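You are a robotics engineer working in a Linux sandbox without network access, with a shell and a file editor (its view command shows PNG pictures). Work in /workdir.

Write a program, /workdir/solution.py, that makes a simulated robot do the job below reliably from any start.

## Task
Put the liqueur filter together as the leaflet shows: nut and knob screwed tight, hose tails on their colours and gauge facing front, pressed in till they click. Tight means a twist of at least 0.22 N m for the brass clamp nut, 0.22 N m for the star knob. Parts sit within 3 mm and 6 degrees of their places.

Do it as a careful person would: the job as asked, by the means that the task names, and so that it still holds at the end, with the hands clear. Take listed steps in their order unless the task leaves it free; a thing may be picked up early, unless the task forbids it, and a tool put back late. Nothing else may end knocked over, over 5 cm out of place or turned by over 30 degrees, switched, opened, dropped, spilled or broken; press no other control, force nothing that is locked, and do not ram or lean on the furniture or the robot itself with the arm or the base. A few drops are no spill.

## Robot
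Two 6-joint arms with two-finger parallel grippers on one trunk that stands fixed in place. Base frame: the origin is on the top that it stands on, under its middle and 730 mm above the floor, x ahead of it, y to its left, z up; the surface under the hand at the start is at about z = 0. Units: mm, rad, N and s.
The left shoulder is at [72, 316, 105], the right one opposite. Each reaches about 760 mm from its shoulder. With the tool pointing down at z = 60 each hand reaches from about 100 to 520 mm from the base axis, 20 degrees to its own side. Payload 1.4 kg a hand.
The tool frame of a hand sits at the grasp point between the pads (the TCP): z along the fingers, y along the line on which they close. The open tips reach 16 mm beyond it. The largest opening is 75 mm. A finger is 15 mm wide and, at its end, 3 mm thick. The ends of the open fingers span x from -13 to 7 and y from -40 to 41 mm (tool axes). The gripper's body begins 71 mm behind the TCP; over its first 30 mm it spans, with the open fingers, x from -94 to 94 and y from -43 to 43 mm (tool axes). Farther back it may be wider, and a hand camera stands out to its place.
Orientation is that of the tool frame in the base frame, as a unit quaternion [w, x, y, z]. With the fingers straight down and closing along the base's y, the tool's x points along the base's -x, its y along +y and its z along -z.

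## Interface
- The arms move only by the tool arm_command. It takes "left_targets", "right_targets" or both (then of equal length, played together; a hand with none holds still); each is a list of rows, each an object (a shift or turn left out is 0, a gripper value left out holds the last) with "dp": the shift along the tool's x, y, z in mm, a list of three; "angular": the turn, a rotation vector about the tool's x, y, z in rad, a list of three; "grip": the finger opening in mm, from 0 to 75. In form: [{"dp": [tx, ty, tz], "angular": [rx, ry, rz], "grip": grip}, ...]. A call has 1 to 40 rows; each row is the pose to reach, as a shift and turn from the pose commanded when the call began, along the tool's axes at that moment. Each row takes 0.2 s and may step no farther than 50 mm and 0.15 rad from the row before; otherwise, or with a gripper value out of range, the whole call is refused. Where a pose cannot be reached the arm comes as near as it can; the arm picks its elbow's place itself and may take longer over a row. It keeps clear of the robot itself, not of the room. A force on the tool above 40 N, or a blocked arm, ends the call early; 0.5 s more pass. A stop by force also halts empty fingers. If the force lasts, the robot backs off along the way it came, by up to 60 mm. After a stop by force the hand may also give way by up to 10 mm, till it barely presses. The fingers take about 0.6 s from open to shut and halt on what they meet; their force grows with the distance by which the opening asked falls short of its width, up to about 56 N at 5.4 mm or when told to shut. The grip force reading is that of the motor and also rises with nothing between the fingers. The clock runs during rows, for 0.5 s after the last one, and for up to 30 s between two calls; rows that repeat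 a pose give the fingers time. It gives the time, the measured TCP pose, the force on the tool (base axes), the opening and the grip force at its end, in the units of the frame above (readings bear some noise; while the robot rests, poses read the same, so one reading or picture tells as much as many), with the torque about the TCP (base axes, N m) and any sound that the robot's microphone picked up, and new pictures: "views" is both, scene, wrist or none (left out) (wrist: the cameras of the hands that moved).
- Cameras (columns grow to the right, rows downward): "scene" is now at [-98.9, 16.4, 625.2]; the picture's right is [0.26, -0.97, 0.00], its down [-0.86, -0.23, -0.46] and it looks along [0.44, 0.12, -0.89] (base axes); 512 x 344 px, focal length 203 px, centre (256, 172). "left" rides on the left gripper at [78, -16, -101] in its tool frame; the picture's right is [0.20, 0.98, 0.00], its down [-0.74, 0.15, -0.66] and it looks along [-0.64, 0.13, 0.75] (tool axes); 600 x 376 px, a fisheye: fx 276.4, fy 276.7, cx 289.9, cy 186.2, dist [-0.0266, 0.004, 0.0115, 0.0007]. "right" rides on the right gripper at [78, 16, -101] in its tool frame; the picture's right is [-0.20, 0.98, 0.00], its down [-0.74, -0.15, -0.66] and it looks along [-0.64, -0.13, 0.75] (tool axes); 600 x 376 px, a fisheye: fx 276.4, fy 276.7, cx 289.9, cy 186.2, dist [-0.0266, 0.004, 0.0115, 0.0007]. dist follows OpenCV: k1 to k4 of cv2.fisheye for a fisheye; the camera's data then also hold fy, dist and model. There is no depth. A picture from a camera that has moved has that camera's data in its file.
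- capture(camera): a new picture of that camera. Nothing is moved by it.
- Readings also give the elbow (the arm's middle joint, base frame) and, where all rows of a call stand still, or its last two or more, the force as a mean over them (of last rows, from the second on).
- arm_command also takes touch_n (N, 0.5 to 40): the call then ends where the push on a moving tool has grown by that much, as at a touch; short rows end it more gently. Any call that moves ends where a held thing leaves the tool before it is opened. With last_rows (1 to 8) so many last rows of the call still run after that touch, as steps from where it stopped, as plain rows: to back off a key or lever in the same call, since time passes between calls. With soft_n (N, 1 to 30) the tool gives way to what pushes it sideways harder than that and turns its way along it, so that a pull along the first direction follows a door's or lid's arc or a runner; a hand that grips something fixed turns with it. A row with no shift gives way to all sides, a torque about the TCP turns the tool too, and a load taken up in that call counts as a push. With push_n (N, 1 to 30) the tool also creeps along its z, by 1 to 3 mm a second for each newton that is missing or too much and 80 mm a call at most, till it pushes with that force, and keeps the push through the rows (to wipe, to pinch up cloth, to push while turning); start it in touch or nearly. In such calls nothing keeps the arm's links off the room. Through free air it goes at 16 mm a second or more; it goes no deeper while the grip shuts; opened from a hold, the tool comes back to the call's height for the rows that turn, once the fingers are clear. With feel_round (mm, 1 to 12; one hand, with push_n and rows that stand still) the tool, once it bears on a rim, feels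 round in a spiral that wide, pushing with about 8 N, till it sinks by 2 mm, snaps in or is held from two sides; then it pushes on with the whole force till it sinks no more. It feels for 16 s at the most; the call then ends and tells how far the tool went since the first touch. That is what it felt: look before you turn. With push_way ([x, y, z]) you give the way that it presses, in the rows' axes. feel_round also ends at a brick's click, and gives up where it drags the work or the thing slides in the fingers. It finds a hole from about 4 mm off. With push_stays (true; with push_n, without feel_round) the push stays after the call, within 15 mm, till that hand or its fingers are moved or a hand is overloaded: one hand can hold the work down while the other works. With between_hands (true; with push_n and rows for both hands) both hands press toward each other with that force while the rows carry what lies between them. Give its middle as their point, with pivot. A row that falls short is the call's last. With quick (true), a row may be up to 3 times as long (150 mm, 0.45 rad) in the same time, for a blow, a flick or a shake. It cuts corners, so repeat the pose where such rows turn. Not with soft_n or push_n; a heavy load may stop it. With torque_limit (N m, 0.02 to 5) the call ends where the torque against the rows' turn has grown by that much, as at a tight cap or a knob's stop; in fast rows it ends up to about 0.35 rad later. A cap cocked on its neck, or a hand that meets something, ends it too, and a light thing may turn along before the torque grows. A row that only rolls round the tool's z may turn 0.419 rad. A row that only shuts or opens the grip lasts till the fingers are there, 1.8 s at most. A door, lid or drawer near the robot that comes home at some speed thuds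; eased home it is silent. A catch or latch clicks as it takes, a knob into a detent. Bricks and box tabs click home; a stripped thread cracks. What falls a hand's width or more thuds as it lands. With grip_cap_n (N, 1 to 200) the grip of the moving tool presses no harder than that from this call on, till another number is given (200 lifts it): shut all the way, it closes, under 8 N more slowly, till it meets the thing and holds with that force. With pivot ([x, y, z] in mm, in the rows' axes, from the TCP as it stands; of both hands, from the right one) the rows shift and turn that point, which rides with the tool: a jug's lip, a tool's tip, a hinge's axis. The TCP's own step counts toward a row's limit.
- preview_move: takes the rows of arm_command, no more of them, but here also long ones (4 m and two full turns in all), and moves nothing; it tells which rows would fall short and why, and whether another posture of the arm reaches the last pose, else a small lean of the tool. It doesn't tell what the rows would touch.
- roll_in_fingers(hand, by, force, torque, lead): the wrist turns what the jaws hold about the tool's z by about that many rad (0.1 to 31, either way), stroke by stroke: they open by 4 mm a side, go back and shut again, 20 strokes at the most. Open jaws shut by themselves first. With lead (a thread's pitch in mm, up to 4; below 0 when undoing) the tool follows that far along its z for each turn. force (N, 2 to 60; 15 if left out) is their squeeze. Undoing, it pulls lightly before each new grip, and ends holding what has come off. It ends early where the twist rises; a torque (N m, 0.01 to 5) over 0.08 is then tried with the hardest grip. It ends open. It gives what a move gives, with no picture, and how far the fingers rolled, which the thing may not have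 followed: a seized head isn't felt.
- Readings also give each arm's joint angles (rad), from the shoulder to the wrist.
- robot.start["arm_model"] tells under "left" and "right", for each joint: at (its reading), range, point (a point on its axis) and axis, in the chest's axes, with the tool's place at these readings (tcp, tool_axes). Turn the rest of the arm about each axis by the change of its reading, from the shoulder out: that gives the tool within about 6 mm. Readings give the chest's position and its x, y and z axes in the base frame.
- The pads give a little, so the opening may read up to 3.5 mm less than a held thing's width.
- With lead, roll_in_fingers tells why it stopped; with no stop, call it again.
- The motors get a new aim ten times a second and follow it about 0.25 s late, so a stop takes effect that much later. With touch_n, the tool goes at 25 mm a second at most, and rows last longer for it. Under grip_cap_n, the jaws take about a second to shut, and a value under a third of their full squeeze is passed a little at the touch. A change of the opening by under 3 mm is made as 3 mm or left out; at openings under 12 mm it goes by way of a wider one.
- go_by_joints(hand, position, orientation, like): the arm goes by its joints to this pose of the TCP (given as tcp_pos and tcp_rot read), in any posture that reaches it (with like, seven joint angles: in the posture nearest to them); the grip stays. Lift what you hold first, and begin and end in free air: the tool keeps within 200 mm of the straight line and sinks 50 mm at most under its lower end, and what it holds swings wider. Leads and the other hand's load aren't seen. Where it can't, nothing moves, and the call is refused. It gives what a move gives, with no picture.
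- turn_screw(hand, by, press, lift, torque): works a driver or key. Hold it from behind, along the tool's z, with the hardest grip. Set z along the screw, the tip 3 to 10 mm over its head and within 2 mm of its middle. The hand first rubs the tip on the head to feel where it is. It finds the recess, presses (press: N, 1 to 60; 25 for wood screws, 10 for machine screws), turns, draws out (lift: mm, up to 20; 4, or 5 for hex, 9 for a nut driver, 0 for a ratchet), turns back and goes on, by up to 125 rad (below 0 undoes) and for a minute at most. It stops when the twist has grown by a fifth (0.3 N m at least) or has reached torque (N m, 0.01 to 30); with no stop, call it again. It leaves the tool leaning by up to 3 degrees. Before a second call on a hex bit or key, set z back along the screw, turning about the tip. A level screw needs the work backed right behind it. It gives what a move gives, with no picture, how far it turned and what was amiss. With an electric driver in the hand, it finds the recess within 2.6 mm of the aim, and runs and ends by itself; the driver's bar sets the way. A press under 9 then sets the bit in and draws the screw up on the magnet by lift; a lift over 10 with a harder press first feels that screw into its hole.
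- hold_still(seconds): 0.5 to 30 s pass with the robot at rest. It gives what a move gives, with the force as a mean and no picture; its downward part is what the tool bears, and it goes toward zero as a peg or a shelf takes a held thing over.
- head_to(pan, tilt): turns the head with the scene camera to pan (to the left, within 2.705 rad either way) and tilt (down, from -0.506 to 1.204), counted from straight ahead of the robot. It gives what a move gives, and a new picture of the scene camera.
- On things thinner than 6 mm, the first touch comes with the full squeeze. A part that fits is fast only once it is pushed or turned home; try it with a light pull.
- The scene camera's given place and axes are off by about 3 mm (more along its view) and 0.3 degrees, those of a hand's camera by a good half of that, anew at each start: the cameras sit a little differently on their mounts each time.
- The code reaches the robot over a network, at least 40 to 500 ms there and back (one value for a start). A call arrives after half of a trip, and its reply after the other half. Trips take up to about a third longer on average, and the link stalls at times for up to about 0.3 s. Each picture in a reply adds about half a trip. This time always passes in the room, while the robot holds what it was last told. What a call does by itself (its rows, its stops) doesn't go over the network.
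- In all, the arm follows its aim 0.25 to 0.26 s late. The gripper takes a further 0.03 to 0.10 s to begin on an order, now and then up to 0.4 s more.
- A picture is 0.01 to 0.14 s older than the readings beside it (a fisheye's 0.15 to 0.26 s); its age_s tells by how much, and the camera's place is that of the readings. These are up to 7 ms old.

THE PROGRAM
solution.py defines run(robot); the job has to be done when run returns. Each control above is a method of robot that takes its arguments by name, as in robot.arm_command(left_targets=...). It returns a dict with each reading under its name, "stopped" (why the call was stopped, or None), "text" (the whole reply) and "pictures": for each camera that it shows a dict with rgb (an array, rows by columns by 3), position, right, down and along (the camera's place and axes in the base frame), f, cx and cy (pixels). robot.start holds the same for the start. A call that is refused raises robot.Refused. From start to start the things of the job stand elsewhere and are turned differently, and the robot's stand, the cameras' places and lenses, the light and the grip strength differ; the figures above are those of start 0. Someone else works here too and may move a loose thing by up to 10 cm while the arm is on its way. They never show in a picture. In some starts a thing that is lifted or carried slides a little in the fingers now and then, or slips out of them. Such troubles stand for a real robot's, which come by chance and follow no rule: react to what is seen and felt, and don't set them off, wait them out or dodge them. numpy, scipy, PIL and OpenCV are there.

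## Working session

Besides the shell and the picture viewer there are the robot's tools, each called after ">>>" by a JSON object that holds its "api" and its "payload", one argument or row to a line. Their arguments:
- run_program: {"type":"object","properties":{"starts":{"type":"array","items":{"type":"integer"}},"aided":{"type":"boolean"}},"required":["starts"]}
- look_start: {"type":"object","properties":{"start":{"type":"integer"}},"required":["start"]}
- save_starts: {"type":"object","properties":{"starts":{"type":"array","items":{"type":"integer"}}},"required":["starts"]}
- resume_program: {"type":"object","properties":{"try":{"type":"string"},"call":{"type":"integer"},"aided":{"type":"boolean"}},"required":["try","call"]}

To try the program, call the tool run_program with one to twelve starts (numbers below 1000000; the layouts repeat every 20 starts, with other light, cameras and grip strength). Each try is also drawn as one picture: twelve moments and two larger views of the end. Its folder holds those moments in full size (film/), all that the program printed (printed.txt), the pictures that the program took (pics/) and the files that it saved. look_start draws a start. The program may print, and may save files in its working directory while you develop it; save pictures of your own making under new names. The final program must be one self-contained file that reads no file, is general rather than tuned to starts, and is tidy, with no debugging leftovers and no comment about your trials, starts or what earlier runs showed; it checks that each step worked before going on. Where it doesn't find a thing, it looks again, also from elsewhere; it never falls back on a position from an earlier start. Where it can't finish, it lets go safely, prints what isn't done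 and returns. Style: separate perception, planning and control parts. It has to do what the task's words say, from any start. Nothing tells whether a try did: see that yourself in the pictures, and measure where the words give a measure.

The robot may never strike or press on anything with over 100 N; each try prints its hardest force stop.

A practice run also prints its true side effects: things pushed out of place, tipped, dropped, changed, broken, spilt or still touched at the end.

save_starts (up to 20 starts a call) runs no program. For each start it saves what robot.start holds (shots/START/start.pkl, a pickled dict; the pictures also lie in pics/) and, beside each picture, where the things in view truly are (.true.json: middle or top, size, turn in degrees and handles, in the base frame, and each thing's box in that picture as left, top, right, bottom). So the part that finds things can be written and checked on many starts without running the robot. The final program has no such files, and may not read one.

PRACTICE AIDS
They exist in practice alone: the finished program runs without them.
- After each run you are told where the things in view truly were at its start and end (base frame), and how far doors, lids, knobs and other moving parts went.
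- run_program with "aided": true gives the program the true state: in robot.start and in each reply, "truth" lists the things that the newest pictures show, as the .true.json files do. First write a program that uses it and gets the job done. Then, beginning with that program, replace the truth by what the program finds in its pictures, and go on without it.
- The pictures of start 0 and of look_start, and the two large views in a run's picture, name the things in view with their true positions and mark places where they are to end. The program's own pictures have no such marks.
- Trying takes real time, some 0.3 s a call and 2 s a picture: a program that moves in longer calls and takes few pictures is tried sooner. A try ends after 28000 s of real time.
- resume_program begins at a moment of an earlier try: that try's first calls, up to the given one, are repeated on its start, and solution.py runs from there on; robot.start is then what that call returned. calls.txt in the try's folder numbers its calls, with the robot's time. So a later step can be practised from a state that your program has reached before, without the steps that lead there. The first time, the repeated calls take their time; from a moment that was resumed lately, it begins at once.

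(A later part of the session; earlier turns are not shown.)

```bash
cd /workdir && cat src/g_job.py
```

```text
from f_scout import *
# ======================================================================================
# The job
# ======================================================================================


class Job(Scout):
    """The leaflet's steps, each with its checks and its retries."""

    TRIES, TWIST = 9, 0.45

    def __init__(self, robot):
        super().__init__(robot)
        self.shunned, self.last_seen = [], {}

    # ---------------------------------------------------------------- getting ready

    def bring_base(self):
        """Slides the base by its sleeve to where the hands can work on it from above."""
        world = self.world
        for _ in range(5):
            shift, gain = base_shift(world, self.arms)
            note("spot", world.base.p, world.base.yaw, shift, gain)
            arm, R = haul_grip(world, self.arms, world.base.p + shift)
            if gain < 1.2 or not arm:
                break
            self.park(arm.other)
            ready = arm.joints(sleeve_hold(world.base.p, R).shifted(-R[:, 2] * 80), 0)
            self.see_base(self.look(arm, self.travel(arm, ready, 50)))
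            arm.settle(sleeve_hold(world.base.p, R), 1.5)
            arm.squeeze(200)
            arm.haul(sleeve_hold(world.base.p + shift + unit(shift) * 8, R))
            world.move_base(Pose(arm.pose(SLEEVE_POINT), world.base.R))
            arm.release(60)
            arm.line(arm.pose.shifted(-R[:, 2] * 60 + UP * 60), 25)
            self.park(arm)
            world.move_base(self.locate_base() or world.base)
        self.earlier = self.overview()

    # ---------------------------------------------------------------- taking and putting down

    def grip(self, move):
        """Shuts the fingers on a part, guided by the hand's camera."""
        arm, part, grasp = move.arm, move.part, move.grasp

        def target(back=0.0):
            return part.pose @ grasp.tool @ Pose(-UP * back)

        self.park(arm.other)
        arm.resync()
        self.shunned.append((arm, target()))
        self.see_part(self.look(arm, self.travel(arm, arm.joints(target(APPROACH), 0), grasp.opening)), part, 10)
        self.see_part(self.look(arm, arm.settle(target(26), 3, views="wrist")), part, 6)
        skim = 2.0 * (Space(self.world, arm).over_floor(target(), grasp.opening) < 2)
        arm.line(target().shifted(-UP * skim), 5, dither=True)
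        held, arrived = centred(arm.pose, part.pose, grasp), norm(arm.pose.p - target().p) < 7
        note("at", arm.pose.minus(target()) * DEG)
        if arrived:
            arm.squeeze(part.kind.squeeze)
        note("width", arm.width, arm.reading("grip_force"))
        if not arrived or not -7 < arm.width - grasp.width < 4:
            arm.release(grasp.opening)
            self.withdraw(arm)
            raise self.world.lose(part, "the fingers missed")
        self.world.parts.remove(part)
        arm.load, arm.held_width, arm.taken_from, part.pose = part, arm.width, part.pose, held
        self.shunned.pop()

    def take(self, move):
        arm = move.arm
        self.grip(move)
        reply = arm.line(arm.pose.shifted(UP * 25), 10, rest=1, views="wrist")
        if reply["short"] or not self.see_load(arm, self.look(arm, reply)):
            raise Trouble(f"the {move.part.kind.name} did not come up with the hand")

    def let_go(self, arm, pose, mounted):
        """Opens the hand and takes it away; the load is noted at a pose. Gives the view of it."""
        part = arm.load
        arm.release(opened(arm.held_width + 2))
        part.pose, part.mounted = pose, mounted
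        self.world.parts.append(part)
        return self.look(arm, self.withdraw(arm), part)

    def hover(self, arm, pose, height):
        """Brings the load to a little more than a height over a pose."""
        tool = pose.shifted(UP * height) @ arm.load.pose.inv
        q = arm.joints(tool, -0.02)
        self.park(arm.other)
        return self.travel(arm, None if q is None else raised(arm, q, tool.p[2] + 12))

    def way_to(self, arm, goal):
        """How the load, as it is held, can be brought to a goal; or None."""
        spaces = (Space(self.world, arm, other_parked=True, slack=slack) for slack in (0, 1))
        return next(filter(None, (placing(space, arm.load.pose, arm.held_width, goal) for space in spaces)), None)

    def put_down(self, arm, *goals):
        """Sets the load on the table or stands it in a port: at the first of some goals that it can get to."""
        part = arm.load
        goal, way = next(((goal, way) for goal in goals for way in [self.way_to(arm, goal)] if way), (None, None))
        if not way:
            raise Trouble(f"the {part.kind.name} cannot be put down as it is held")
        if goal.on_base:
            self.enter_port(arm, way.seat, goal.entry)
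        else:
            self.see_load(arm, self.look(arm, self.hover(arm, way.seat, goal.entry)))
            arm.settle(way.seat.shifted(UP * (way.release + 12)) @ part.pose.inv, 2)
            arm.carry(way.seat.shifted(UP * (way.release - 2)), 3, dither=True)
        self.see_part(self.let_go(arm, arm.pose @ part.pose, False), part, 8)
        part.pose = squared(part.kind, part.pose)

    def refuges(self, arm):
        """The goals at which a hand can get rid of its load, the best first."""
        world, part = self.world, arm.load
        goals = [stand_goal(world, part)] * (part.kind in FITTINGS)
        as_held = [arm.taken_from.R, (arm.pose @ part.pose).R, hand_turn(0, 10) @ part.pose.R]
        for lies, drop in ((part.kind.lies, 9), (as_held, 24)):
            goals.append(Goal(table_seats(world, [arm], part, lies), 40, drop, on_base=False))
        return goals

    def next_move(self, kind, goal):
        """Finds a part of a kind and plans its next move toward a goal."""
        world = self.world
        if kind in self.last_seen or not world.loose(kind):
            self.search(kind, self.last_seen.pop(kind, None))
        if not world.loose(kind):
            raise Trouble(f"the {kind.name} is nowhere to be seen")
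        planners = (Planner(world, self.arms, self.shunned, slack) for slack in (0, 0.6))
        move = next(filter(None, (planner.next_move(world.loose(kind), goal) for planner in planners)), None)
        if not move:
            raise world.lose(world.loose(kind)[0], "no hand can take")
        note("plan", kind.name, move.part.middle, move.arm.hand, move.cost, move.grasp.family, move.grasp.opening, "direct" if move.goal is goal else "stand" if move.goal.on_base else "table")
        return move

    def fetch(self, kind, goal):
        """Gets a part into a hand so that it can go to its goal. Gives the arm and the way."""
        for _ in range(6):
            for arm in self.arms:
                if arm.load:
                    way = arm.load.kind is kind and self.way_to(arm, goal)
                    if way:
                        return arm, way
                    self.put_down(arm, *self.refuges(arm))
            move = self.next_move(kind, goal)
            self.take(move)
            if move.goal is not goal:
                self.put_down(move.arm, move.goal, *self.refuges(move.arm))
        raise Trouble(f"no grasp of the {kind.name} would do")

    def line_up(self, arm, seat, height, reply=None, aside=0.0, tolerance=1.0):
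        """Steers the load by sight to a height over a seat on the base; gives the seat as last seen.

        The camera is least sure of how far away the seat is, so a new try aims a little nearer or farther.
        """
        def aimed(reply):
            seen = self.aim(arm, reply, seat)
            return seen.shifted(unit(flat(seen.p - arm.pose(arm.mount.p))) * aside)

        load, seen = arm.load, aimed(reply)
        for _ in range(4):
            reply = arm.settle(seen.shifted(UP * height) @ load.pose.inv, tries=1, views="wrist")
            if reply["short"]:
                raise Trouble(f"the hand with the {load.kind.name} was stopped")
            seen = aimed(reply)
            off = (arm.pose @ load.pose).minus(seen.shifted(UP * height))
            note("off", off * DEG)
            if norm(off[:2]) < tolerance and abs(off[2]) < 2.5 and norm(off[3:]) < 0.04:
                break
        return seen

    # ---------------------------------------------------------------- the steps

    def stack(self, kind, height, drop=0):
        """Lets a part down over the rod. Discs and pads are let go as soon as they are on the sleeve."""
        world, goal = self.world, stack_goal(kind, height) if kind in STACK else rod_goal(height, drop)
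        if kind in self.last_seen and self.find_on_rod(kind, height):
            return
        hanging = [part for part in world.loose(kind) if world.on_rod(part.pose)]
        arm = self.unhook(hanging[0], goal) if hanging else self.thread_on(*self.fetch(kind, goal), goal.entry)
        part = arm.load
        if not self.is_seated(self.let_go(arm, world.base @ Pose(UP * height), True), part):
            raise world.lose(part, "the rod does not show")

    def thread_on(self, arm, way, entry):
        """Takes the load down along the rod. The seal and the bowl are wide enough to be lined up on the way."""
        kind = arm.load.kind
        reply, heights = self.hover(arm, self.world.base @ way.seat, entry), {SEAL: (42,), BOWL: (74, 42)}.get(kind, ())
        if heights:
            seat = self.aim(arm, reply, way.seat)
            arm.settle(seat.shifted(UP * entry) @ arm.load.pose.inv, 3)
            for height in heights:
                reply = arm.carry(seat.shifted(UP * height), 8, dither=True, views="wrist")
                seat = self.line_up(arm, way.seat, height, reply, tolerance=1.2 if height == heights[-1] else 2.5)
        else:
            seat = self.line_up(arm, way.seat, entry, reply, tolerance=1.0 if kind is NUT else 1.6)
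            below = seat.shifted(UP * (entry - 22))
            if not self.has_sunk(arm, arm.carry(below, 5, dither=True, views="wrist"), below):
                raise Trouble(f"the {kind.name} caught on the rod's end")
        if kind in LEDGES:
            self.pass_ledge(arm, seat, way.seat.p[2])
        if kind not in STACK:
            arm.line(seat.shifted(UP * way.release) @ arm.load.pose.inv, 5, dither=True)
        return arm

    def has_sunk(self, arm, reply, place):
        """Whether the camera shows that the load's bore has got down to a place on all sides."""
        part = arm.load
        if reply["short"] or not self.see_load(arm, self.look(arm, reply)):
            raise Trouble(f"the {part.kind.name} has slid in the hand")
        pose = arm.pose @ part.pose
        note("down", place.p[2], pose.p[2] - place.p[2], pose.tilt, arm.reading("ft_force"))
        return pose.p[2] + 9 * norm(pose.axis[:2]) - place.p[2] < 4.5

    def pass_ledge(self, arm, seat, height):
        """Stirs the load down toward a height, past the ledge on which its bore may catch.

        A part that has caught is lifted and levelled. The next try aims toward the side that was
        held up or, if it has stayed level, a little nearer to the camera or farther from it.
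        Where the seat lies just below the ledge, only a lean tells that the part has caught.
        """
        part, shift, ledge = arm.load, np.zeros(3), LEDGES[arm.load.kind]
        high, low = (Pose(flat(seat.p) + UP * z, seat.R) for z in (ledge + 4, max(ledge - 7, height - 2)))
        for aside in (3, -3, 0):
            arm.carry(high.shifted(shift), 5, dither=True)
            sink = high.p[2] - low.p[2] - 1
            reply = arm.stir(low.shifted(shift) @ part.pose.inv, 6 if part.kind is BOWL else 4, sink, views="wrist")
            sunk, lean = self.has_sunk(arm, reply, low), flat((arm.pose @ part.pose).axis)
            if sunk or height > ledge - 4.5 and norm(lean) < 0.06:
                return
            shift = -1.5 * unit(lean) if norm(lean) > 0.06 else aside * cross(UP, arm.pose.R[:, 1])
        raise Trouble(f"the {part.kind.name} caught on the rod")

    def unhook(self, part, goal):
        """Grips a part that hangs on the rod and takes it further down. Gives the arm."""
        move = Planner(self.world, self.arms, self.shunned, 0.6).direct(part, goal)
        if not move:
            raise Trouble(f"no hand can free the {part.kind.name} on the rod")
        level = swing(part.pose.axis, UP) @ part.pose.R
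        self.grip(move)
        self.pass_ledge(move.arm, Pose(self.world.base.p, level), goal.seats[0].p[2])
        return move.arm

    def find_on_rod(self, kind, height):
        """Tells whether a missing part has come to rest at its place; takes note if it hangs higher on the rod."""
        world = self.world
        part = Part(kind, world.base @ Pose(UP * height), True)
        if norm(flat(self.last_seen[kind] - part.pose.p)) > 70:
            return False
        views = self.look_at(world.base.p, (-12, 12))
        if not views or not all([self.is_seated(view, part) for view in views]):
            part = find_hanging(views, kind, world.base) if kind in STACK else None
            if not part:
                return False
        world.parts.append(part)
        del self.last_seen[kind]
        return part.mounted

    def start_knob(self):
        """Sets the knob on the rod's end and turns it until its thread holds."""
        goal = rod_goal(KNOB_SEAT, THREAD_TRAVEL, 70)
        arm, way = self.fetch(KNOB, goal)
        reply = self.hover(arm, self.world.base @ way.seat, goal.entry)
        for aside in (0, 1.8, -1.8, 0, 3.2, -3.2):
            seat, reply = self.line_up(arm, way.seat, goal.entry, reply, aside, 0.8), None
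            arm.carry(seat.shifted(UP * 4), 1.5, dither=True)
            start, middle = arm.pose, arm.pose(arm.load.pose.p)
            note("knob at", middle - seat.p)
            path = [arm.joints(start.turned(spin(UP, -angle), middle), -0.04) for angle in range(5, 71, 5)]
            arm.follow([arm.q] + [q for q in path if q is not None], 30, push=-UP * 6)
            if not arm.gives_to_pull(6):
                self.let_go(arm, self.world.base @ Pose(UP * (KNOB_SEAT + THREAD_TRAVEL)), True)
                return
            arm.line(arm.pose.shifted(UP * 6), 5)
        raise Trouble("the knob's thread did not take")

    def tighten(self, kind, seat, height, depth):
        """Screws a part down stroke by stroke, held at a height and so deep between the pads, till it is tight."""
        world, part = self.world, self.world.mounted(kind)[0]
        strokes = plan_strokes(world, self.arms, world.base(UP * height), depth)
        arm = strokes.arm
        note("strokes", arm.hand, strokes.pitch, strokes.sweep)
        self.park(arm.other)
        ready = raised(arm, arm.joints(strokes.tool(0), 0), height + 35)
        strokes.point = self.see_base(self.look(arm, self.travel(arm, ready, 58)))(UP * height)
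        arm.settle(strokes.tool(0), 1.0)
        tight = False
        for _ in range(int(3600 / (2 * strokes.sweep))):
            arm.follow(strokes.arc(strokes.sweep), 40)
            arm.squeeze(15)
            if not 30 < arm.width < 44:
                strokes.point = strokes.point + UP * (2 if arm.width > 30 else -2)
                arm.stay(grip=58)
                if abs(strokes.point[2] - height) > 8:
                    break
                continue
            stopped = arm.follow(strokes.arc(-strokes.sweep, strokes.sweep / 90), 30, torque_limit=0.2)["stopped"]
            note("stroke", round(strokes.angle), arm.width, stopped, arm.reading("ft_force"), arm.reading("wrist_torque")[2])
            arm.stay(grip=52)
            tight = bool(stopped) and self.pull_tight(strokes)
            if tight:
                break
        arm.release(58)
        arm.follow(strokes.arc(0), 40)
        self.withdraw(arm)
        if not tight:
            raise Trouble(f"the {kind.name} did not get tight")
        part.pose = world.base @ Pose(UP * seat)
        self.earlier = self.overview()

    def pull_tight(self, strokes):
        """Turns on in small steps with the hardest grip; tells whether the wanted twist was reached."""
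        arm, half = strokes.arm, min(strokes.sweep, 30)
        arm.follow(strokes.arc(half + 6), 40)
        idle = arm.follow(strokes.arc(half), 10, rest=2)[arm.hand + "_wrist_torque"][2]
        arm.squeeze(200)
        for angle in np.arange(half - 2, -half, -2.0):
            arm.follow([arm.joints(strokes.tool(angle), -0.1)], rest=2)
            twist = arm.reading("wrist_torque")[2] - max(idle, 0)
            note("twist", round(strokes.angle, 1), idle, twist, arm.width)
            if twist > self.TWIST:
                break
        arm.relax()
        arm.stay(grip=52)
        return twist > self.TWIST

    def enter_port(self, arm, seat, entry):
        """Brings the held fitting's spigot into its port. Gives the seat as it was seen."""
        def height():
            return (arm.pose @ arm.load.pose).p[2] - seen.p[2]

        arm.squeeze(200)
        reply = self.hover(arm, self.world.base @ seat, entry)
        for aside in (0, 2.5, -2.5, 5, -5, 7.5):
            seen, reply = self.line_up(arm, seat, 17, reply, aside, 0.8), None
            arm.carry(seen.shifted(UP * 3), 1.2, dither=True)
            note("entered", height())
            if height() > 6:
                arm.carry(seen.shifted(UP * 6), 2, push=-UP * 9, rest=2)
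                arm.relax()
                note("pushed", height())
            if height() < 8:
                return seen
            arm.carry(seen.shifted(UP * 19), 4)
        raise Trouble(f"the {arm.load.kind.name} did not enter its port")

    def plug(self, kind):
        """Presses a fitting into its port till it clicks."""
        goal = port_goal(kind)
        arm, way = self.fetch(kind, goal)
        part, clicks = arm.load, self.link.clicks
        seat = self.enter_port(arm, way.seat, goal.entry)
        for force in (6, 12, 17, 22, 27, 31, 35):
            if self.link.clicks == clicks:
                arm.line(seat @ part.pose.inv, 3, push=-UP * force, rest=2)
                note("press", force, (arm.pose @ part.pose).minus(seat) * DEG, arm.reading("ft_force"))
        arm.relax()
        if self.link.clicks == clicks:
            arm.line(arm.pose.shifted(UP * 25), 5)
            raise Trouble(f"the {kind.name} did not click")
        self.is_seated(self.let_go(arm, self.world.base @ way.seat, True), part)

    def steps(self):
        """What is to be done, in the leaflet's order."""
        def step(name, action, *arguments):
            return name, lambda: action(*arguments)

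        steps = [step("find the parts", self.survey), step("draw the base near", self.bring_base),
                 step("lay in the seal", self.stack, SEAL, DECK, 32)]
        for i, (kind, height) in enumerate(zip(STACK, STACK_HEIGHTS)):
            steps.append(step(f"stack {kind.name} {i // 2 + 1}", self.stack, kind, height))
        steps += [step("put on the clamp nut", self.stack, NUT, NUT_SEAT + THREAD_TRAVEL + 2, 6),
                  step("tighten the clamp nut", self.tighten, NUT, NUT_SEAT, NUT_SEAT + 12.5, 8),
                  step("put on the bowl", self.stack, BOWL, BOWL_SEAT, 4),
                  step("start the star knob", self.start_knob),
                  step("tighten the star knob", self.tighten, KNOB, KNOB_SEAT, KNOB_SEAT + 20, -3)]
        return steps + [step(f"press in the {kind.name}", self.plug, kind) for kind in FITTINGS]

    # ---------------------------------------------------------------- when things go wrong

    def free_hand(self, arm):
        """Gets a hand clear. A load is lifted off the rod, and laid down for a new grasp if this one is in doubt."""
        if arm.push.any():
            arm.relax()
        if arm.load and not arm.holds():
            self.last_seen[arm.load.kind] = arm.pose.p
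            arm.release(opened(arm.held_width))
        if arm.load and self.world.on_rod(arm.pose @ arm.load.pose):
            arm.line(arm.pose.shifted(UP * (ROD_TOP + 9 - (arm.pose @ arm.load.pose).p[2])), 10)
        self.park(arm)
        arm.resync()
        arm.mishaps += bool(arm.load)
        if arm.load and (not self.see_load(arm, self.look(arm)) or arm.mishaps == 2):
            self.put_down(arm, *self.refuges(arm)[-2:])
            self.park(arm)

    def recover(self, trouble):
        """Takes note of what was lost, gets the hands clear and checks where the base stands."""
        if isinstance(trouble, Lost):
            self.last_seen[trouble.kind] = trouble.place
        for arm in self.arms:
            self.free_hand(arm)
        base = self.world.base and self.locate_base()
        if base and (norm(base.p - self.world.base.p) > 10 or abs(wrap(base.yaw - self.world.base.yaw)) > 5):
            self.world.move_base(base)

    def attempt(self, name, action):
        """Tries a step until it works; tells whether it did."""
        trouble = None
        for _ in range(self.TRIES):
            try:
                if trouble:
                    self.recover(trouble)
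                action()
                return True
            except Exception as new:
                trouble = new
                print(f"{name}: {trouble}")
                note("TROUBLE", name, trouble if isinstance(trouble, Trouble) else "CRASH " + TB())
        return False

    def finish(self):
        """Sets down whatever is still held and takes the hands clear."""
        for arm in self.arms:
            self.attempt("take the hand clear", lambda: self.free_hand(arm))
        for arm in self.arms:
            self.attempt("set down a part", lambda: arm.load and self.put_down(arm, *self.refuges(arm)))
            self.attempt("take the hand clear", lambda: self.park(arm))

    def work(self):
        """Goes through the steps. Each needs those before it, except that no fitting needs another."""
        steps = self.steps()
        ordered, free = steps[:-len(FITTINGS)], steps[-len(FITTINGS):]
        self.raise_arms()
        done = list(takewhile(lambda step: self.attempt(*step), ordered))
        if done == ordered:
            done += [step for step in free if self.attempt(*step)]
        self.finish()
        undone = [step[0] for step in steps if step not in done]
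        print("Not done: " + ", ".join(undone) if undone else "The filter is put together.")


def run(robot):
    Job(robot).work()
```

```bash
cd /workdir && sed -n 1,330p src/d_planning.py
```

```text
from c_vision import *
# ======================================================================================
# Planning
# ======================================================================================


class Trouble(Exception):
    """A step did not work out as planned."""


class NoWay(Trouble):
    """An arm cannot get to a place."""


class Lost(Trouble):
    """A part has to be looked for anew, first near a place."""

    def __init__(self, message, kind, place):
        super().__init__(message)
        self.kind, self.place = kind, place


class World:
    """What is known of the table: the base, the parts that are not in a hand, the boards and their fixtures."""

    def __init__(self):
        self.base, self.parts, self.boards, self.fixtures = None, [], [], list(PLATES)
        self.wall, self.doubts = -430.0, []

    def things(self, without=None):
        things = [(part.kind.shape, part.pose) for part in self.parts if part is not without]
        return things + ([(BASE, self.base)] if self.base else [])

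    def loose(self, kind):
        return [part for part in self.parts if part.kind is kind and not part.mounted]

    def mounted(self, kind):
        return [part for part in self.parts if part.kind is kind and part.mounted]

    def on_rod(self, pose):
        return norm(flat(pose.p - self.base.p)) < 15 and pose.p[2] < ROD_TOP + 5

    def port_under(self, part):
        """The port in which a fitting stands, or None."""
        ports = PORTS.values() if part.kind in FITTINGS and part.pose.tilt < 15 else ()
        return next((port for port in ports if norm(part.pose.p - self.base(port + LOOSE_IN_PORT[part.kind])) < 12), None)

    def within(self, place, margin=0.0):
        """Whether a place is on the work table, as far as the boards tell where that is."""
        sides = [pose.p[1] for _, pose in self.boards] if len(self.boards) == 2 else (-460, 380)
        return place[0] > -60 and min(sides) - 300 + margin < place[1] < max(sides) + 300 - margin

    def lose(self, part, why):
        """Forgets a part whose pose is in doubt. Gives the trouble that tells of it."""
        self.parts.remove(part)
        return Lost(f"{why} the {part.kind.name}", part.kind, part.middle)

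    def add_boards(self, boards):
        self.boards, self.fixtures = boards, list(PLATES)
        for shape, pose in boards:
            self.wall = min(self.wall, pose.p[1] - 255)
            if shape is BOWL_BOARD:
                self.fixtures += [(fixture, pose @ place) for fixture, place in BOARD_FIXTURES]

    def move_base(self, pose):
        """Takes note that the base, with all that is mounted on it or stands in a port, is at a pose."""
        pose = Pose(flat(pose.p), spin(UP, pose.yaw))
        for part in self.parts:
            if part.mounted or self.port_under(part) is not None:
                part.pose = pose @ self.base.inv @ part.pose
        self.base = pose

    def grounded(self, part):
        """A part's pose, lifted if it was seen lower than what it lies on."""
        points = part.pose(part.kind.shape.hull)
        return part.pose.shifted(UP * max((self.floor(points) - points[:, 2]).max(), 0))

    def on_bare_table(self, part):
        """Whether no board and no other thing is near enough for a part to lean on it."""
        points = part.pose(part.kind.shape.hull)
        others = self.things(part) + self.fixtures
        return not self.floor(points, 10).any() and all(shape.gap(at.inv(points)) > 6 for shape, at in others)

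    def assembly(self):
        """The base's shape with the mounted parts as solids that hide some of it."""
        shape = copy(BASE)
        shape.solids = BASE.solids + [Solid((self.base.inv @ part.pose)(solid.points))
                                      for part in self.parts if part.mounted for solid in part.kind.shape.solids]
        return shape

    def floor(self, points, margin=3.0):
        """The height of the table or the board under each point."""
        heights = np.zeros(len(points))
        for shape, pose in self.boards:
            heights[shape.distance(pose.inv(points * [1, 1, 0] + UP * 4)) < margin] = BOARD_TOP
        return heights


def hand_turn(azimuth, pitch):
    """The tool's axes with level jaws and the fingers leaning toward the azimuth by the pitch."""
    return spin(UP, azimuth) @ spin(EY, -pitch) @ DOWN


def radial_pose(arm, azimuth, reach, height, pitch, roll=0):
    return Pose(arm.chain.foot + spin(UP, azimuth) @ vec(reach, 0, height), hand_turn(azimuth, pitch) @ spin(UP, roll))


def straight(arm, start, goal, spare=-0.02):
    """Joint waypoints for a straight move, or None if a part of it is out of reach."""
    step = goal.minus(start)
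    count = int(max(norm(step[:3]) / 12, norm(step[3:]) / 0.06)) + 1
    path = [arm.chain.solve(start.stepped(step * (i + 1) / count)) for i in range(count)]
    return None if any(q is None or arm.room(q) < spare for q in path) else path


def raised(arm, q, height):
    """The posture lifted to a height; the fingers lean outward where the wrist can bend no further."""
    pose = arm.chain.pose(q)
    if pose.p[2] >= height:
        return q
    for inward in range(0, 200, 20):
        place = pose.p + UP * (height - pose.p[2]) - unit(flat(pose.p) - arm.chain.foot) * inward
        lifted = arm.chain.solve(Pose(place, pose.R))
        if lifted is not None:
            return np.clip(lifted, arm.chain.low + arm.offset + 0.03, arm.chain.high + arm.offset - 0.03)
    return q


def beads(a, b, radius, count):
    """A row of spheres (x, y, z, radius) that stands for a link."""
    return np.c_[np.linspace(a, b, count), np.full(count, radius)]


def link_spheres(tool, joints):
    """Spheres for an arm's stand and upper arm, and for the rest of it."""
    foot = joints[0] * [1, 1, 0]
    lower = [beads(foot + (-5, -62, 58), foot + (-5, 62, 58), 42, 3), beads(foot + UP * 104, joints[1], 48, 2),
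             beads(joints[1], joints[2], 36, 7)]
    upper = [beads(joints[2], joints[3], 36, 7), beads(tool((-55, 0, -240)), tool((-44, 0, -80)), 58, 4),
             beads(tool((75, 0, -110)), tool((0, 0, -25)), 40, 3)]
    return np.vstack(lower), np.vstack(upper)


def arm_outlines(arm):
    """Sets of points that cover an arm in a picture."""
    globe, (tool, joints, _) = unit(corners(*[(-1, 0, 1)] * 3)), arm.chain.frames(arm.q)
    links = [sphere[:3] + 1.1 * sphere[3] * globe for sphere in np.vstack(link_spheres(tool, joints))[3:]]
    return links + [tool(1.15 * hand_body(arm.hand, 75).hull)]


HEAD_POST = np.vstack([beads(vec(0, 0, 0), vec(0, 0, 20), 50, 2), beads(vec(0, 0, 40), vec(-90, 0, 640), 32, 16)])


class Space:
    """Tells how much room one arm has, with its load, among the things and the rest of the robot.

    The slack, from 0 to 1, gives up the safety margins. Plans are made without it and carried out with it.
    """

    FREE, TRAVEL_HEIGHT, BACK, ARMS_APART, OFF_OWN_STAND = 18.0, 55.0, 470.0, 40.0, 14.0
    REAR = {"left": -190.0, "right": -70.0}
    SCATTER = vec(0.25, 0.25, 0.3, 0.4, 0.4, 0.5)

    def __init__(self, world, arm, without=None, other_parked=False, slack=0.0):
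        self.world, self.arm, self.slack = world, arm, slack
        self.margin, self.floor_margin = 2.5 - 4 * slack, 0.6 - 2 * slack
        other = arm.other.chain.frames(arm.other.parking if other_parked else arm.other.q)
        things = world.things(without) + world.fixtures
        self.points = np.vstack([pose(shape.skin) for shape, pose in things])
        self.tree = cKDTree(self.points)
        self.spheres = np.vstack([HEAD_POST, np.vstack(link_spheres(*other[:2])) + (0, 0, 0, self.ARMS_APART)])
        self.back = max([self.BACK] + [part.pose.p[0] + 45 for part in world.parts])

    def joints(self, tool):
        """The posture for a pose, if the fingers point downward and close about level and the elbow is bent."""
        if tool.axis[2] < 0.1 * self.slack - 0.4 and abs(tool.R[2, 1]) < 0.3 + 0.1 * self.slack:
            q = self.arm.joints(tool, 0.04 - 0.04 * self.slack)
            return q if q is not None and q[2] > 0.72 - 0.17 * self.slack else None

    def self_gap(self, q, width, load=None):
        """The least clearance from the rest of the robot, from the room's walls and from its door."""
        tool, joints, _ = self.arm.chain.frames(q)
        body = hand_body(self.arm.hand, round(width))
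        (lower, upper), bulk = link_spheres(tool, joints), tool(body.bulk)
        spheres = np.vstack([self.spheres, lower[:-2] + (0, 0, 0, self.OFF_OWN_STAND)])
        links, hull = np.vstack([lower[5:], upper[:7]]), tool(body.hull)
        apart = np.linalg.norm(links[:, None, :3] - self.spheres[:, :3], axis=-1) - self.spheres[:, 3] - links[:, 3:]
        gaps = [body.distance(tool.inv(spheres[:, :3])) - spheres[:, 3], apart,
                links[:, 1] - links[:, 3] - self.world.wall, hull[:, 1] - self.world.wall,
                hull[:, 0] - self.REAR[self.arm.hand], self.back + 0.5 * hull[:, 2] - hull[:, 0],
                bulk[:, 2] - 4 - 1.8 * self.world.floor(bulk)]
        if load:
            gaps.append(load.kind.shape.distance((tool @ load.pose).inv(spheres[:, :3])) - spheres[:, 3])
        return min(gap.min() for gap in gaps)

    def gap(self, q, width, load=None):
        """The least clearance in a posture, up to 30 mm."""
        tool = self.arm.chain.pose(q)
        near = self.points[self.tree.query_ball_point(tool((-10, 0, -70)), 165, return_sorted=False)]
        gap = min(self.self_gap(q, width, load), hand_body(self.arm.hand, round(width)).gap(tool.inv(near)))
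        if load:
            held, shape = tool @ load.pose, load.kind.shape
            near = self.points[self.tree.query_ball_point(held(shape.ball[0]), shape.ball[1] + 30)]
            gap = min(gap, shape.gap(held.inv(near)))
        return gap

    def over_floor(self, tool, width, bed=0.0):
        """How far the fingers are above the table, the board or some other bed."""
        soles = tool(hand_body(self.arm.hand, round(width)).soles)
        return (soles[:, 2] - np.maximum(self.world.floor(soles, 5 - 3 * self.slack), bed)).min()

    def lowest(self, q, width, load):
        tool = self.arm.chain.pose(q)
        points = tool(hand_body(self.arm.hand, round(width)).hull)
        points = np.vstack([points, (tool @ load.pose)(load.kind.shape.hull)]) if load else points
        return tool.p, points[:, 2].min()

    def stations(self, q, width, load):
        """Postures through which the arm may get away from one, or get to it."""
        arm, pose = self.arm, self.arm.chain.pose(q)
        stations = [raised(arm, q, height) for height in (90, 140, 190, 240, 300) if height > pose.p[2] + 15]
        if self.gap(q, width, load) < self.FREE + 5:
            side = unit(flat(pose.R[:, 0]))
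            ways = (-pose.axis * 50, UP * 30, UP * 60, side * 45 + UP * 8, -side * 45 + UP * 8)
            exits = [e for e in (arm.joints(pose.shifted(way)) for way in ways) if e is not None]
            stations += exits + [raised(arm, e, 230) for e in exits]
        azimuth = heading(pose.p - arm.chain.foot)
        tucks = [arm.joints(radial_pose(arm, azimuth, *rest)) for rest in ((250, 215, 22), (270, 310, 48))]
        return stations + [tuck for tuck in tucks if tuck is not None]

    def way_out(self, width, distance):
        """Joint waypoints by which the open hand best leaves what it has let go."""
        arm, pose, options = self.arm, self.arm.pose, []
        for i, way in enumerate((-pose.axis, unit(UP - pose.axis), UP, unit(flat(-pose.axis) + UP * 0.4))):
            path = straight(arm, pose, pose.shifted(way * distance))
            if path:
                options.append((min(4, *(self.gap(q, width) for q in path)) - 0.2 * i, path))
        path = np.linspace(arm.q, raised(arm, arm.q, pose.p[2] + distance), 6)[1:]
        options.append((min(4, *(self.gap(q, width) for q in path)) - 1, path))
        return max(options, key=lambda option: option[0])[1]

    def route(self, start, goal, width, load=None):
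        """The postures between which the arm gets safely to the goal by turning its joints evenly."""
        nodes = np.array([start, goal] + self.stations(start, width, load) + self.stations(goal, width, load))
        ends = [(self.gap(q, width, load), *self.lowest(q, width, load)) for q in (start, goal)]

        def clear(q):
            place, low = self.lowest(q, width, load)
            need = min([self.FREE] + [gap - 1.5 + 0.25 * max(norm(place - p) - 40, 0) for gap, p, _ in ends])
            level = min([self.TRAVEL_HEIGHT] + [z - 2 + norm(flat(place - p)) * 0.7 for _, p, z in ends])
            return low >= level and self.gap(q, width, load) >= need

        @lru_cache(maxsize=None)
        def passable(a, b):
            postures = np.linspace(nodes[a], nodes[b], int(lengths[a, b] / 14) + 3)
            return all(map(clear, postures[np.argsort(np.arange(len(postures)) * 0.618 % 1)[::-1]]))

        random = np.random.default_rng(0)
        for extra in (0, 25, 50):
            samples = nodes[random.integers(len(nodes), size=8 * extra)] + random.normal(size=(8 * extra, 6)) * self.SCATTER
            free = (q for q in samples if self.arm.room(q) > 0.03 and clear(q))
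            nodes = np.vstack([nodes, *islice(free, extra)])
            lengths = np.linalg.norm((nodes[:, None] - nodes) * [350, 300, 300, 220, 170, 110], axis=-1)
            order = shortest_way(lengths + 25, passable)
            if order:
                return nodes[order]
        raise NoWay("there is no free way for the arm")


def shortest_way(costs, passable):
    """The cheapest way from node 0 to node 1, or None. A leg is only checked once it lies on the way."""
    for _ in range(250):
        total, before = dijkstra(costs, indices=1, return_predecessors=True)
        if not np.isfinite(total[0]):
            return None
        order = [0]
        while order[-1] != 1:
            order.append(before[order[-1]])
        blocked = next((leg for leg in zip(order, order[1:]) if not passable(*leg)), None)
        if blocked is None:
            return order
        costs[blocked] = costs[blocked[::-1]] = np.inf


def parking(world, arm):
    """A posture that keeps the arm high and out of the other one's way."""
    postures = [arm.joints(radial_pose(arm, arm.side * azimuth, 230, 205, 19)) for azimuth in (45, 25, 0)]
    return next((q for q in postures if Space(world, arm).self_gap(q, 75) > 20), postures[-1])


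def shortfall(value, enough):
    return max(0.0, 1 - value / enough) ** 2


def posture_cost(arm, q):
    """Favours postures away from the joints' ends, with a well bent elbow and with little roll."""
    return 2 * shortfall(arm.room(q), 0.15) + 3 * shortfall(q[2] - 0.5, 0.7) + 0.12 * (q[5] ** 2 + 2 * (q[4] - np.pi / 2) ** 2)


@dataclass(eq=False)
class Grasp:
    """The tool's pose in a part's frame, and the part's pose in the tool frame once it is held.

    Grasps of one family differ only by a turn about the part's axis that leaves it looking the same.
    A blind grasp keeps the base out of the camera's sight, so it only serves to move a part on the table.
    """

    tool: Pose
    held: Pose
    width: float
    opening: float
    family: tuple
    cost: float
    blind: bool


@lru_cache(maxsize=None)
def grasps(kind):
    """All the ways to take a part between the pads."""

    def make(point, azimuth, pitch, width, opening, cost, askew=0, roll=0):
        own = azimuth % (360 if kind is GAUGE else 60 if kind is KNOB else 15)
        R = hand_turn(own, pitch) @ spin(UP, roll)
        tool = Pose(point - R @ PAD_POINT, R).turned(spin(EY, askew), UP * kind.middle)
        blind = bool(roll) or abs(pitch) > 48 and kind not in FITTINGS
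        return Grasp(Pose(R=spin(UP, azimuth - own)) @ tool, tool.inv, width, opening, (pitch, own, askew, roll, *point),
                     cost + blind + min(abs(pitch) / 60, 1) ** 2, blind)

    around, pitches = range(0, 360, 15), (-40, -30, -20, -10, 0, 10, 20, 28, 35, 42, 48)
    steep = (-105, -90, -75, -62, -56, -52, -48, *pitches, 55, 59, 62, 75, 90, 105)
```

```bash
cd /workdir && ls runs/052_start1003 && ls runs/052_start1003/pics | grep png | tail -40 | tr '\n' ' '; sed -n 395,425p runs/052_start1003/calls.txt | tr '\n' ';'; cat show.py | head -30
```

```text
calls.txt
film
film.png
pics
printed.txt
solution.py
329_left.png 332_left.png 333_left.png 340_left.png 342_left.png 427_left.png 430_scene.png 432_right.png 433_right.png 436_right.png 439_right.png 440_right.png 441_right.png 450_right.png 452_right.png 457_scene.png 460_left.png 464_scene.png 467_left.png 468_left.png 471_left.png 476_scene.png 477_scene.png 478_left.png 480_left.png 483_left.png 484_left.png 487_left.png 489_left.png 493_left.png 496_left.png 502_scene.png 504_left.png 505_left.png 510_left.png 515_scene.png 516_scene.png 517_left.png 518_left.png 521_left.png 395 1421.9 s arm_command;396 1430.1 s go_by_joints;397 1434.1 s arm_command;398 1435.3 s go_by_joints;399 1438.5 s arm_command;400 1439.4 s go_by_joints;401 1440.6 s head_to;402 1448.9 s go_by_joints;403 1453.8 s arm_command;404 1455.9 s arm_command;405 1461.7 s arm_command;406 1462.6 s go_by_joints;407 1463.5 s go_by_joints;408 1464.7 s head_to;409 1475.7 s go_by_joints;410 1481.7 s arm_command;411 1483.6 s arm_command;412 1488.5 s arm_command;413 1493.1 s arm_command;414 1494.0 s arm_command;415 1496.2 s arm_command;416 1498.2 s arm_command;417 1503.7 s arm_command;418 1504.7 s go_by_joints;419 1505.6 s go_by_joints;420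 1506.8 s head_to;421 1509.6 s head_to;422 1514.3 s arm_command;423 1516.8 s arm_command;424 1519.2 s arm_command;425 1536.4 s go_by_joints;"""show.py RUN pics [cols size crop]: sheet of kept pictures with overlays"""
import sys,glob,pickle,cv2,numpy as np; sys.path.insert(0,"/workdir/src")
from dev import sheet
def show(specs,cols=4,size=400,R=None,marks=True):
    ims=[]
    for spec in specs.split('+'):
        run,idx=spec.split(':'); d=sorted(glob.glob(f'/workdir/runs/{run.replace("s","_start")}'))[-1]; K=[k for f in sorted(glob.glob(d+'/kept*.pkl')) for k in pickle.load(open(f,'rb'))]
        for i in (range(len(K)) if idx=='all' else [j for a in idx.split(',') for j in (range(int(a.split('-')[0]),min(len(K),int(a.split('-')[-1])+1)))]):
            _,tag,P,_,U=K[i][:5]; rgb=cv2.imdecode(P['rgb'],1); A=np.vstack(U) if U and sum(map(len,U)) else None
            c=(A.min(0)+A.max(0))/2 if A is not None else np.array([290,200.]); r=R or (max(50,(A.max(0)-A.min(0)).max()*.8) if A is not None else 190)
            k=size/2/r; M=np.array([[k,0,size/2-k*c[0]],[0,k,size/2-k*c[1]]]); im=cv2.warpAffine(rgb,M,(size,size),flags=cv2.INTER_CUBIC)
            if A is not None and marks:
                for u in A[::2]*k+M[:,2]: cv2.circle(im,tuple((u*4).round().astype(int)),3,(255,0,255),-1,cv2.LINE_AA,2)
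            cv2.putText(im,f'{run}:{i} {tag}',(3,14),0,.45,(255,255,0),1,cv2.LINE_AA); ims.append(im)
    sheet(ims,min(cols,len(ims)),'/workdir/v/a.png')
if __name__=='__main__':
    a=sys.argv[1:]; show(a[0],*[int(x) for x in a[1:]])
```

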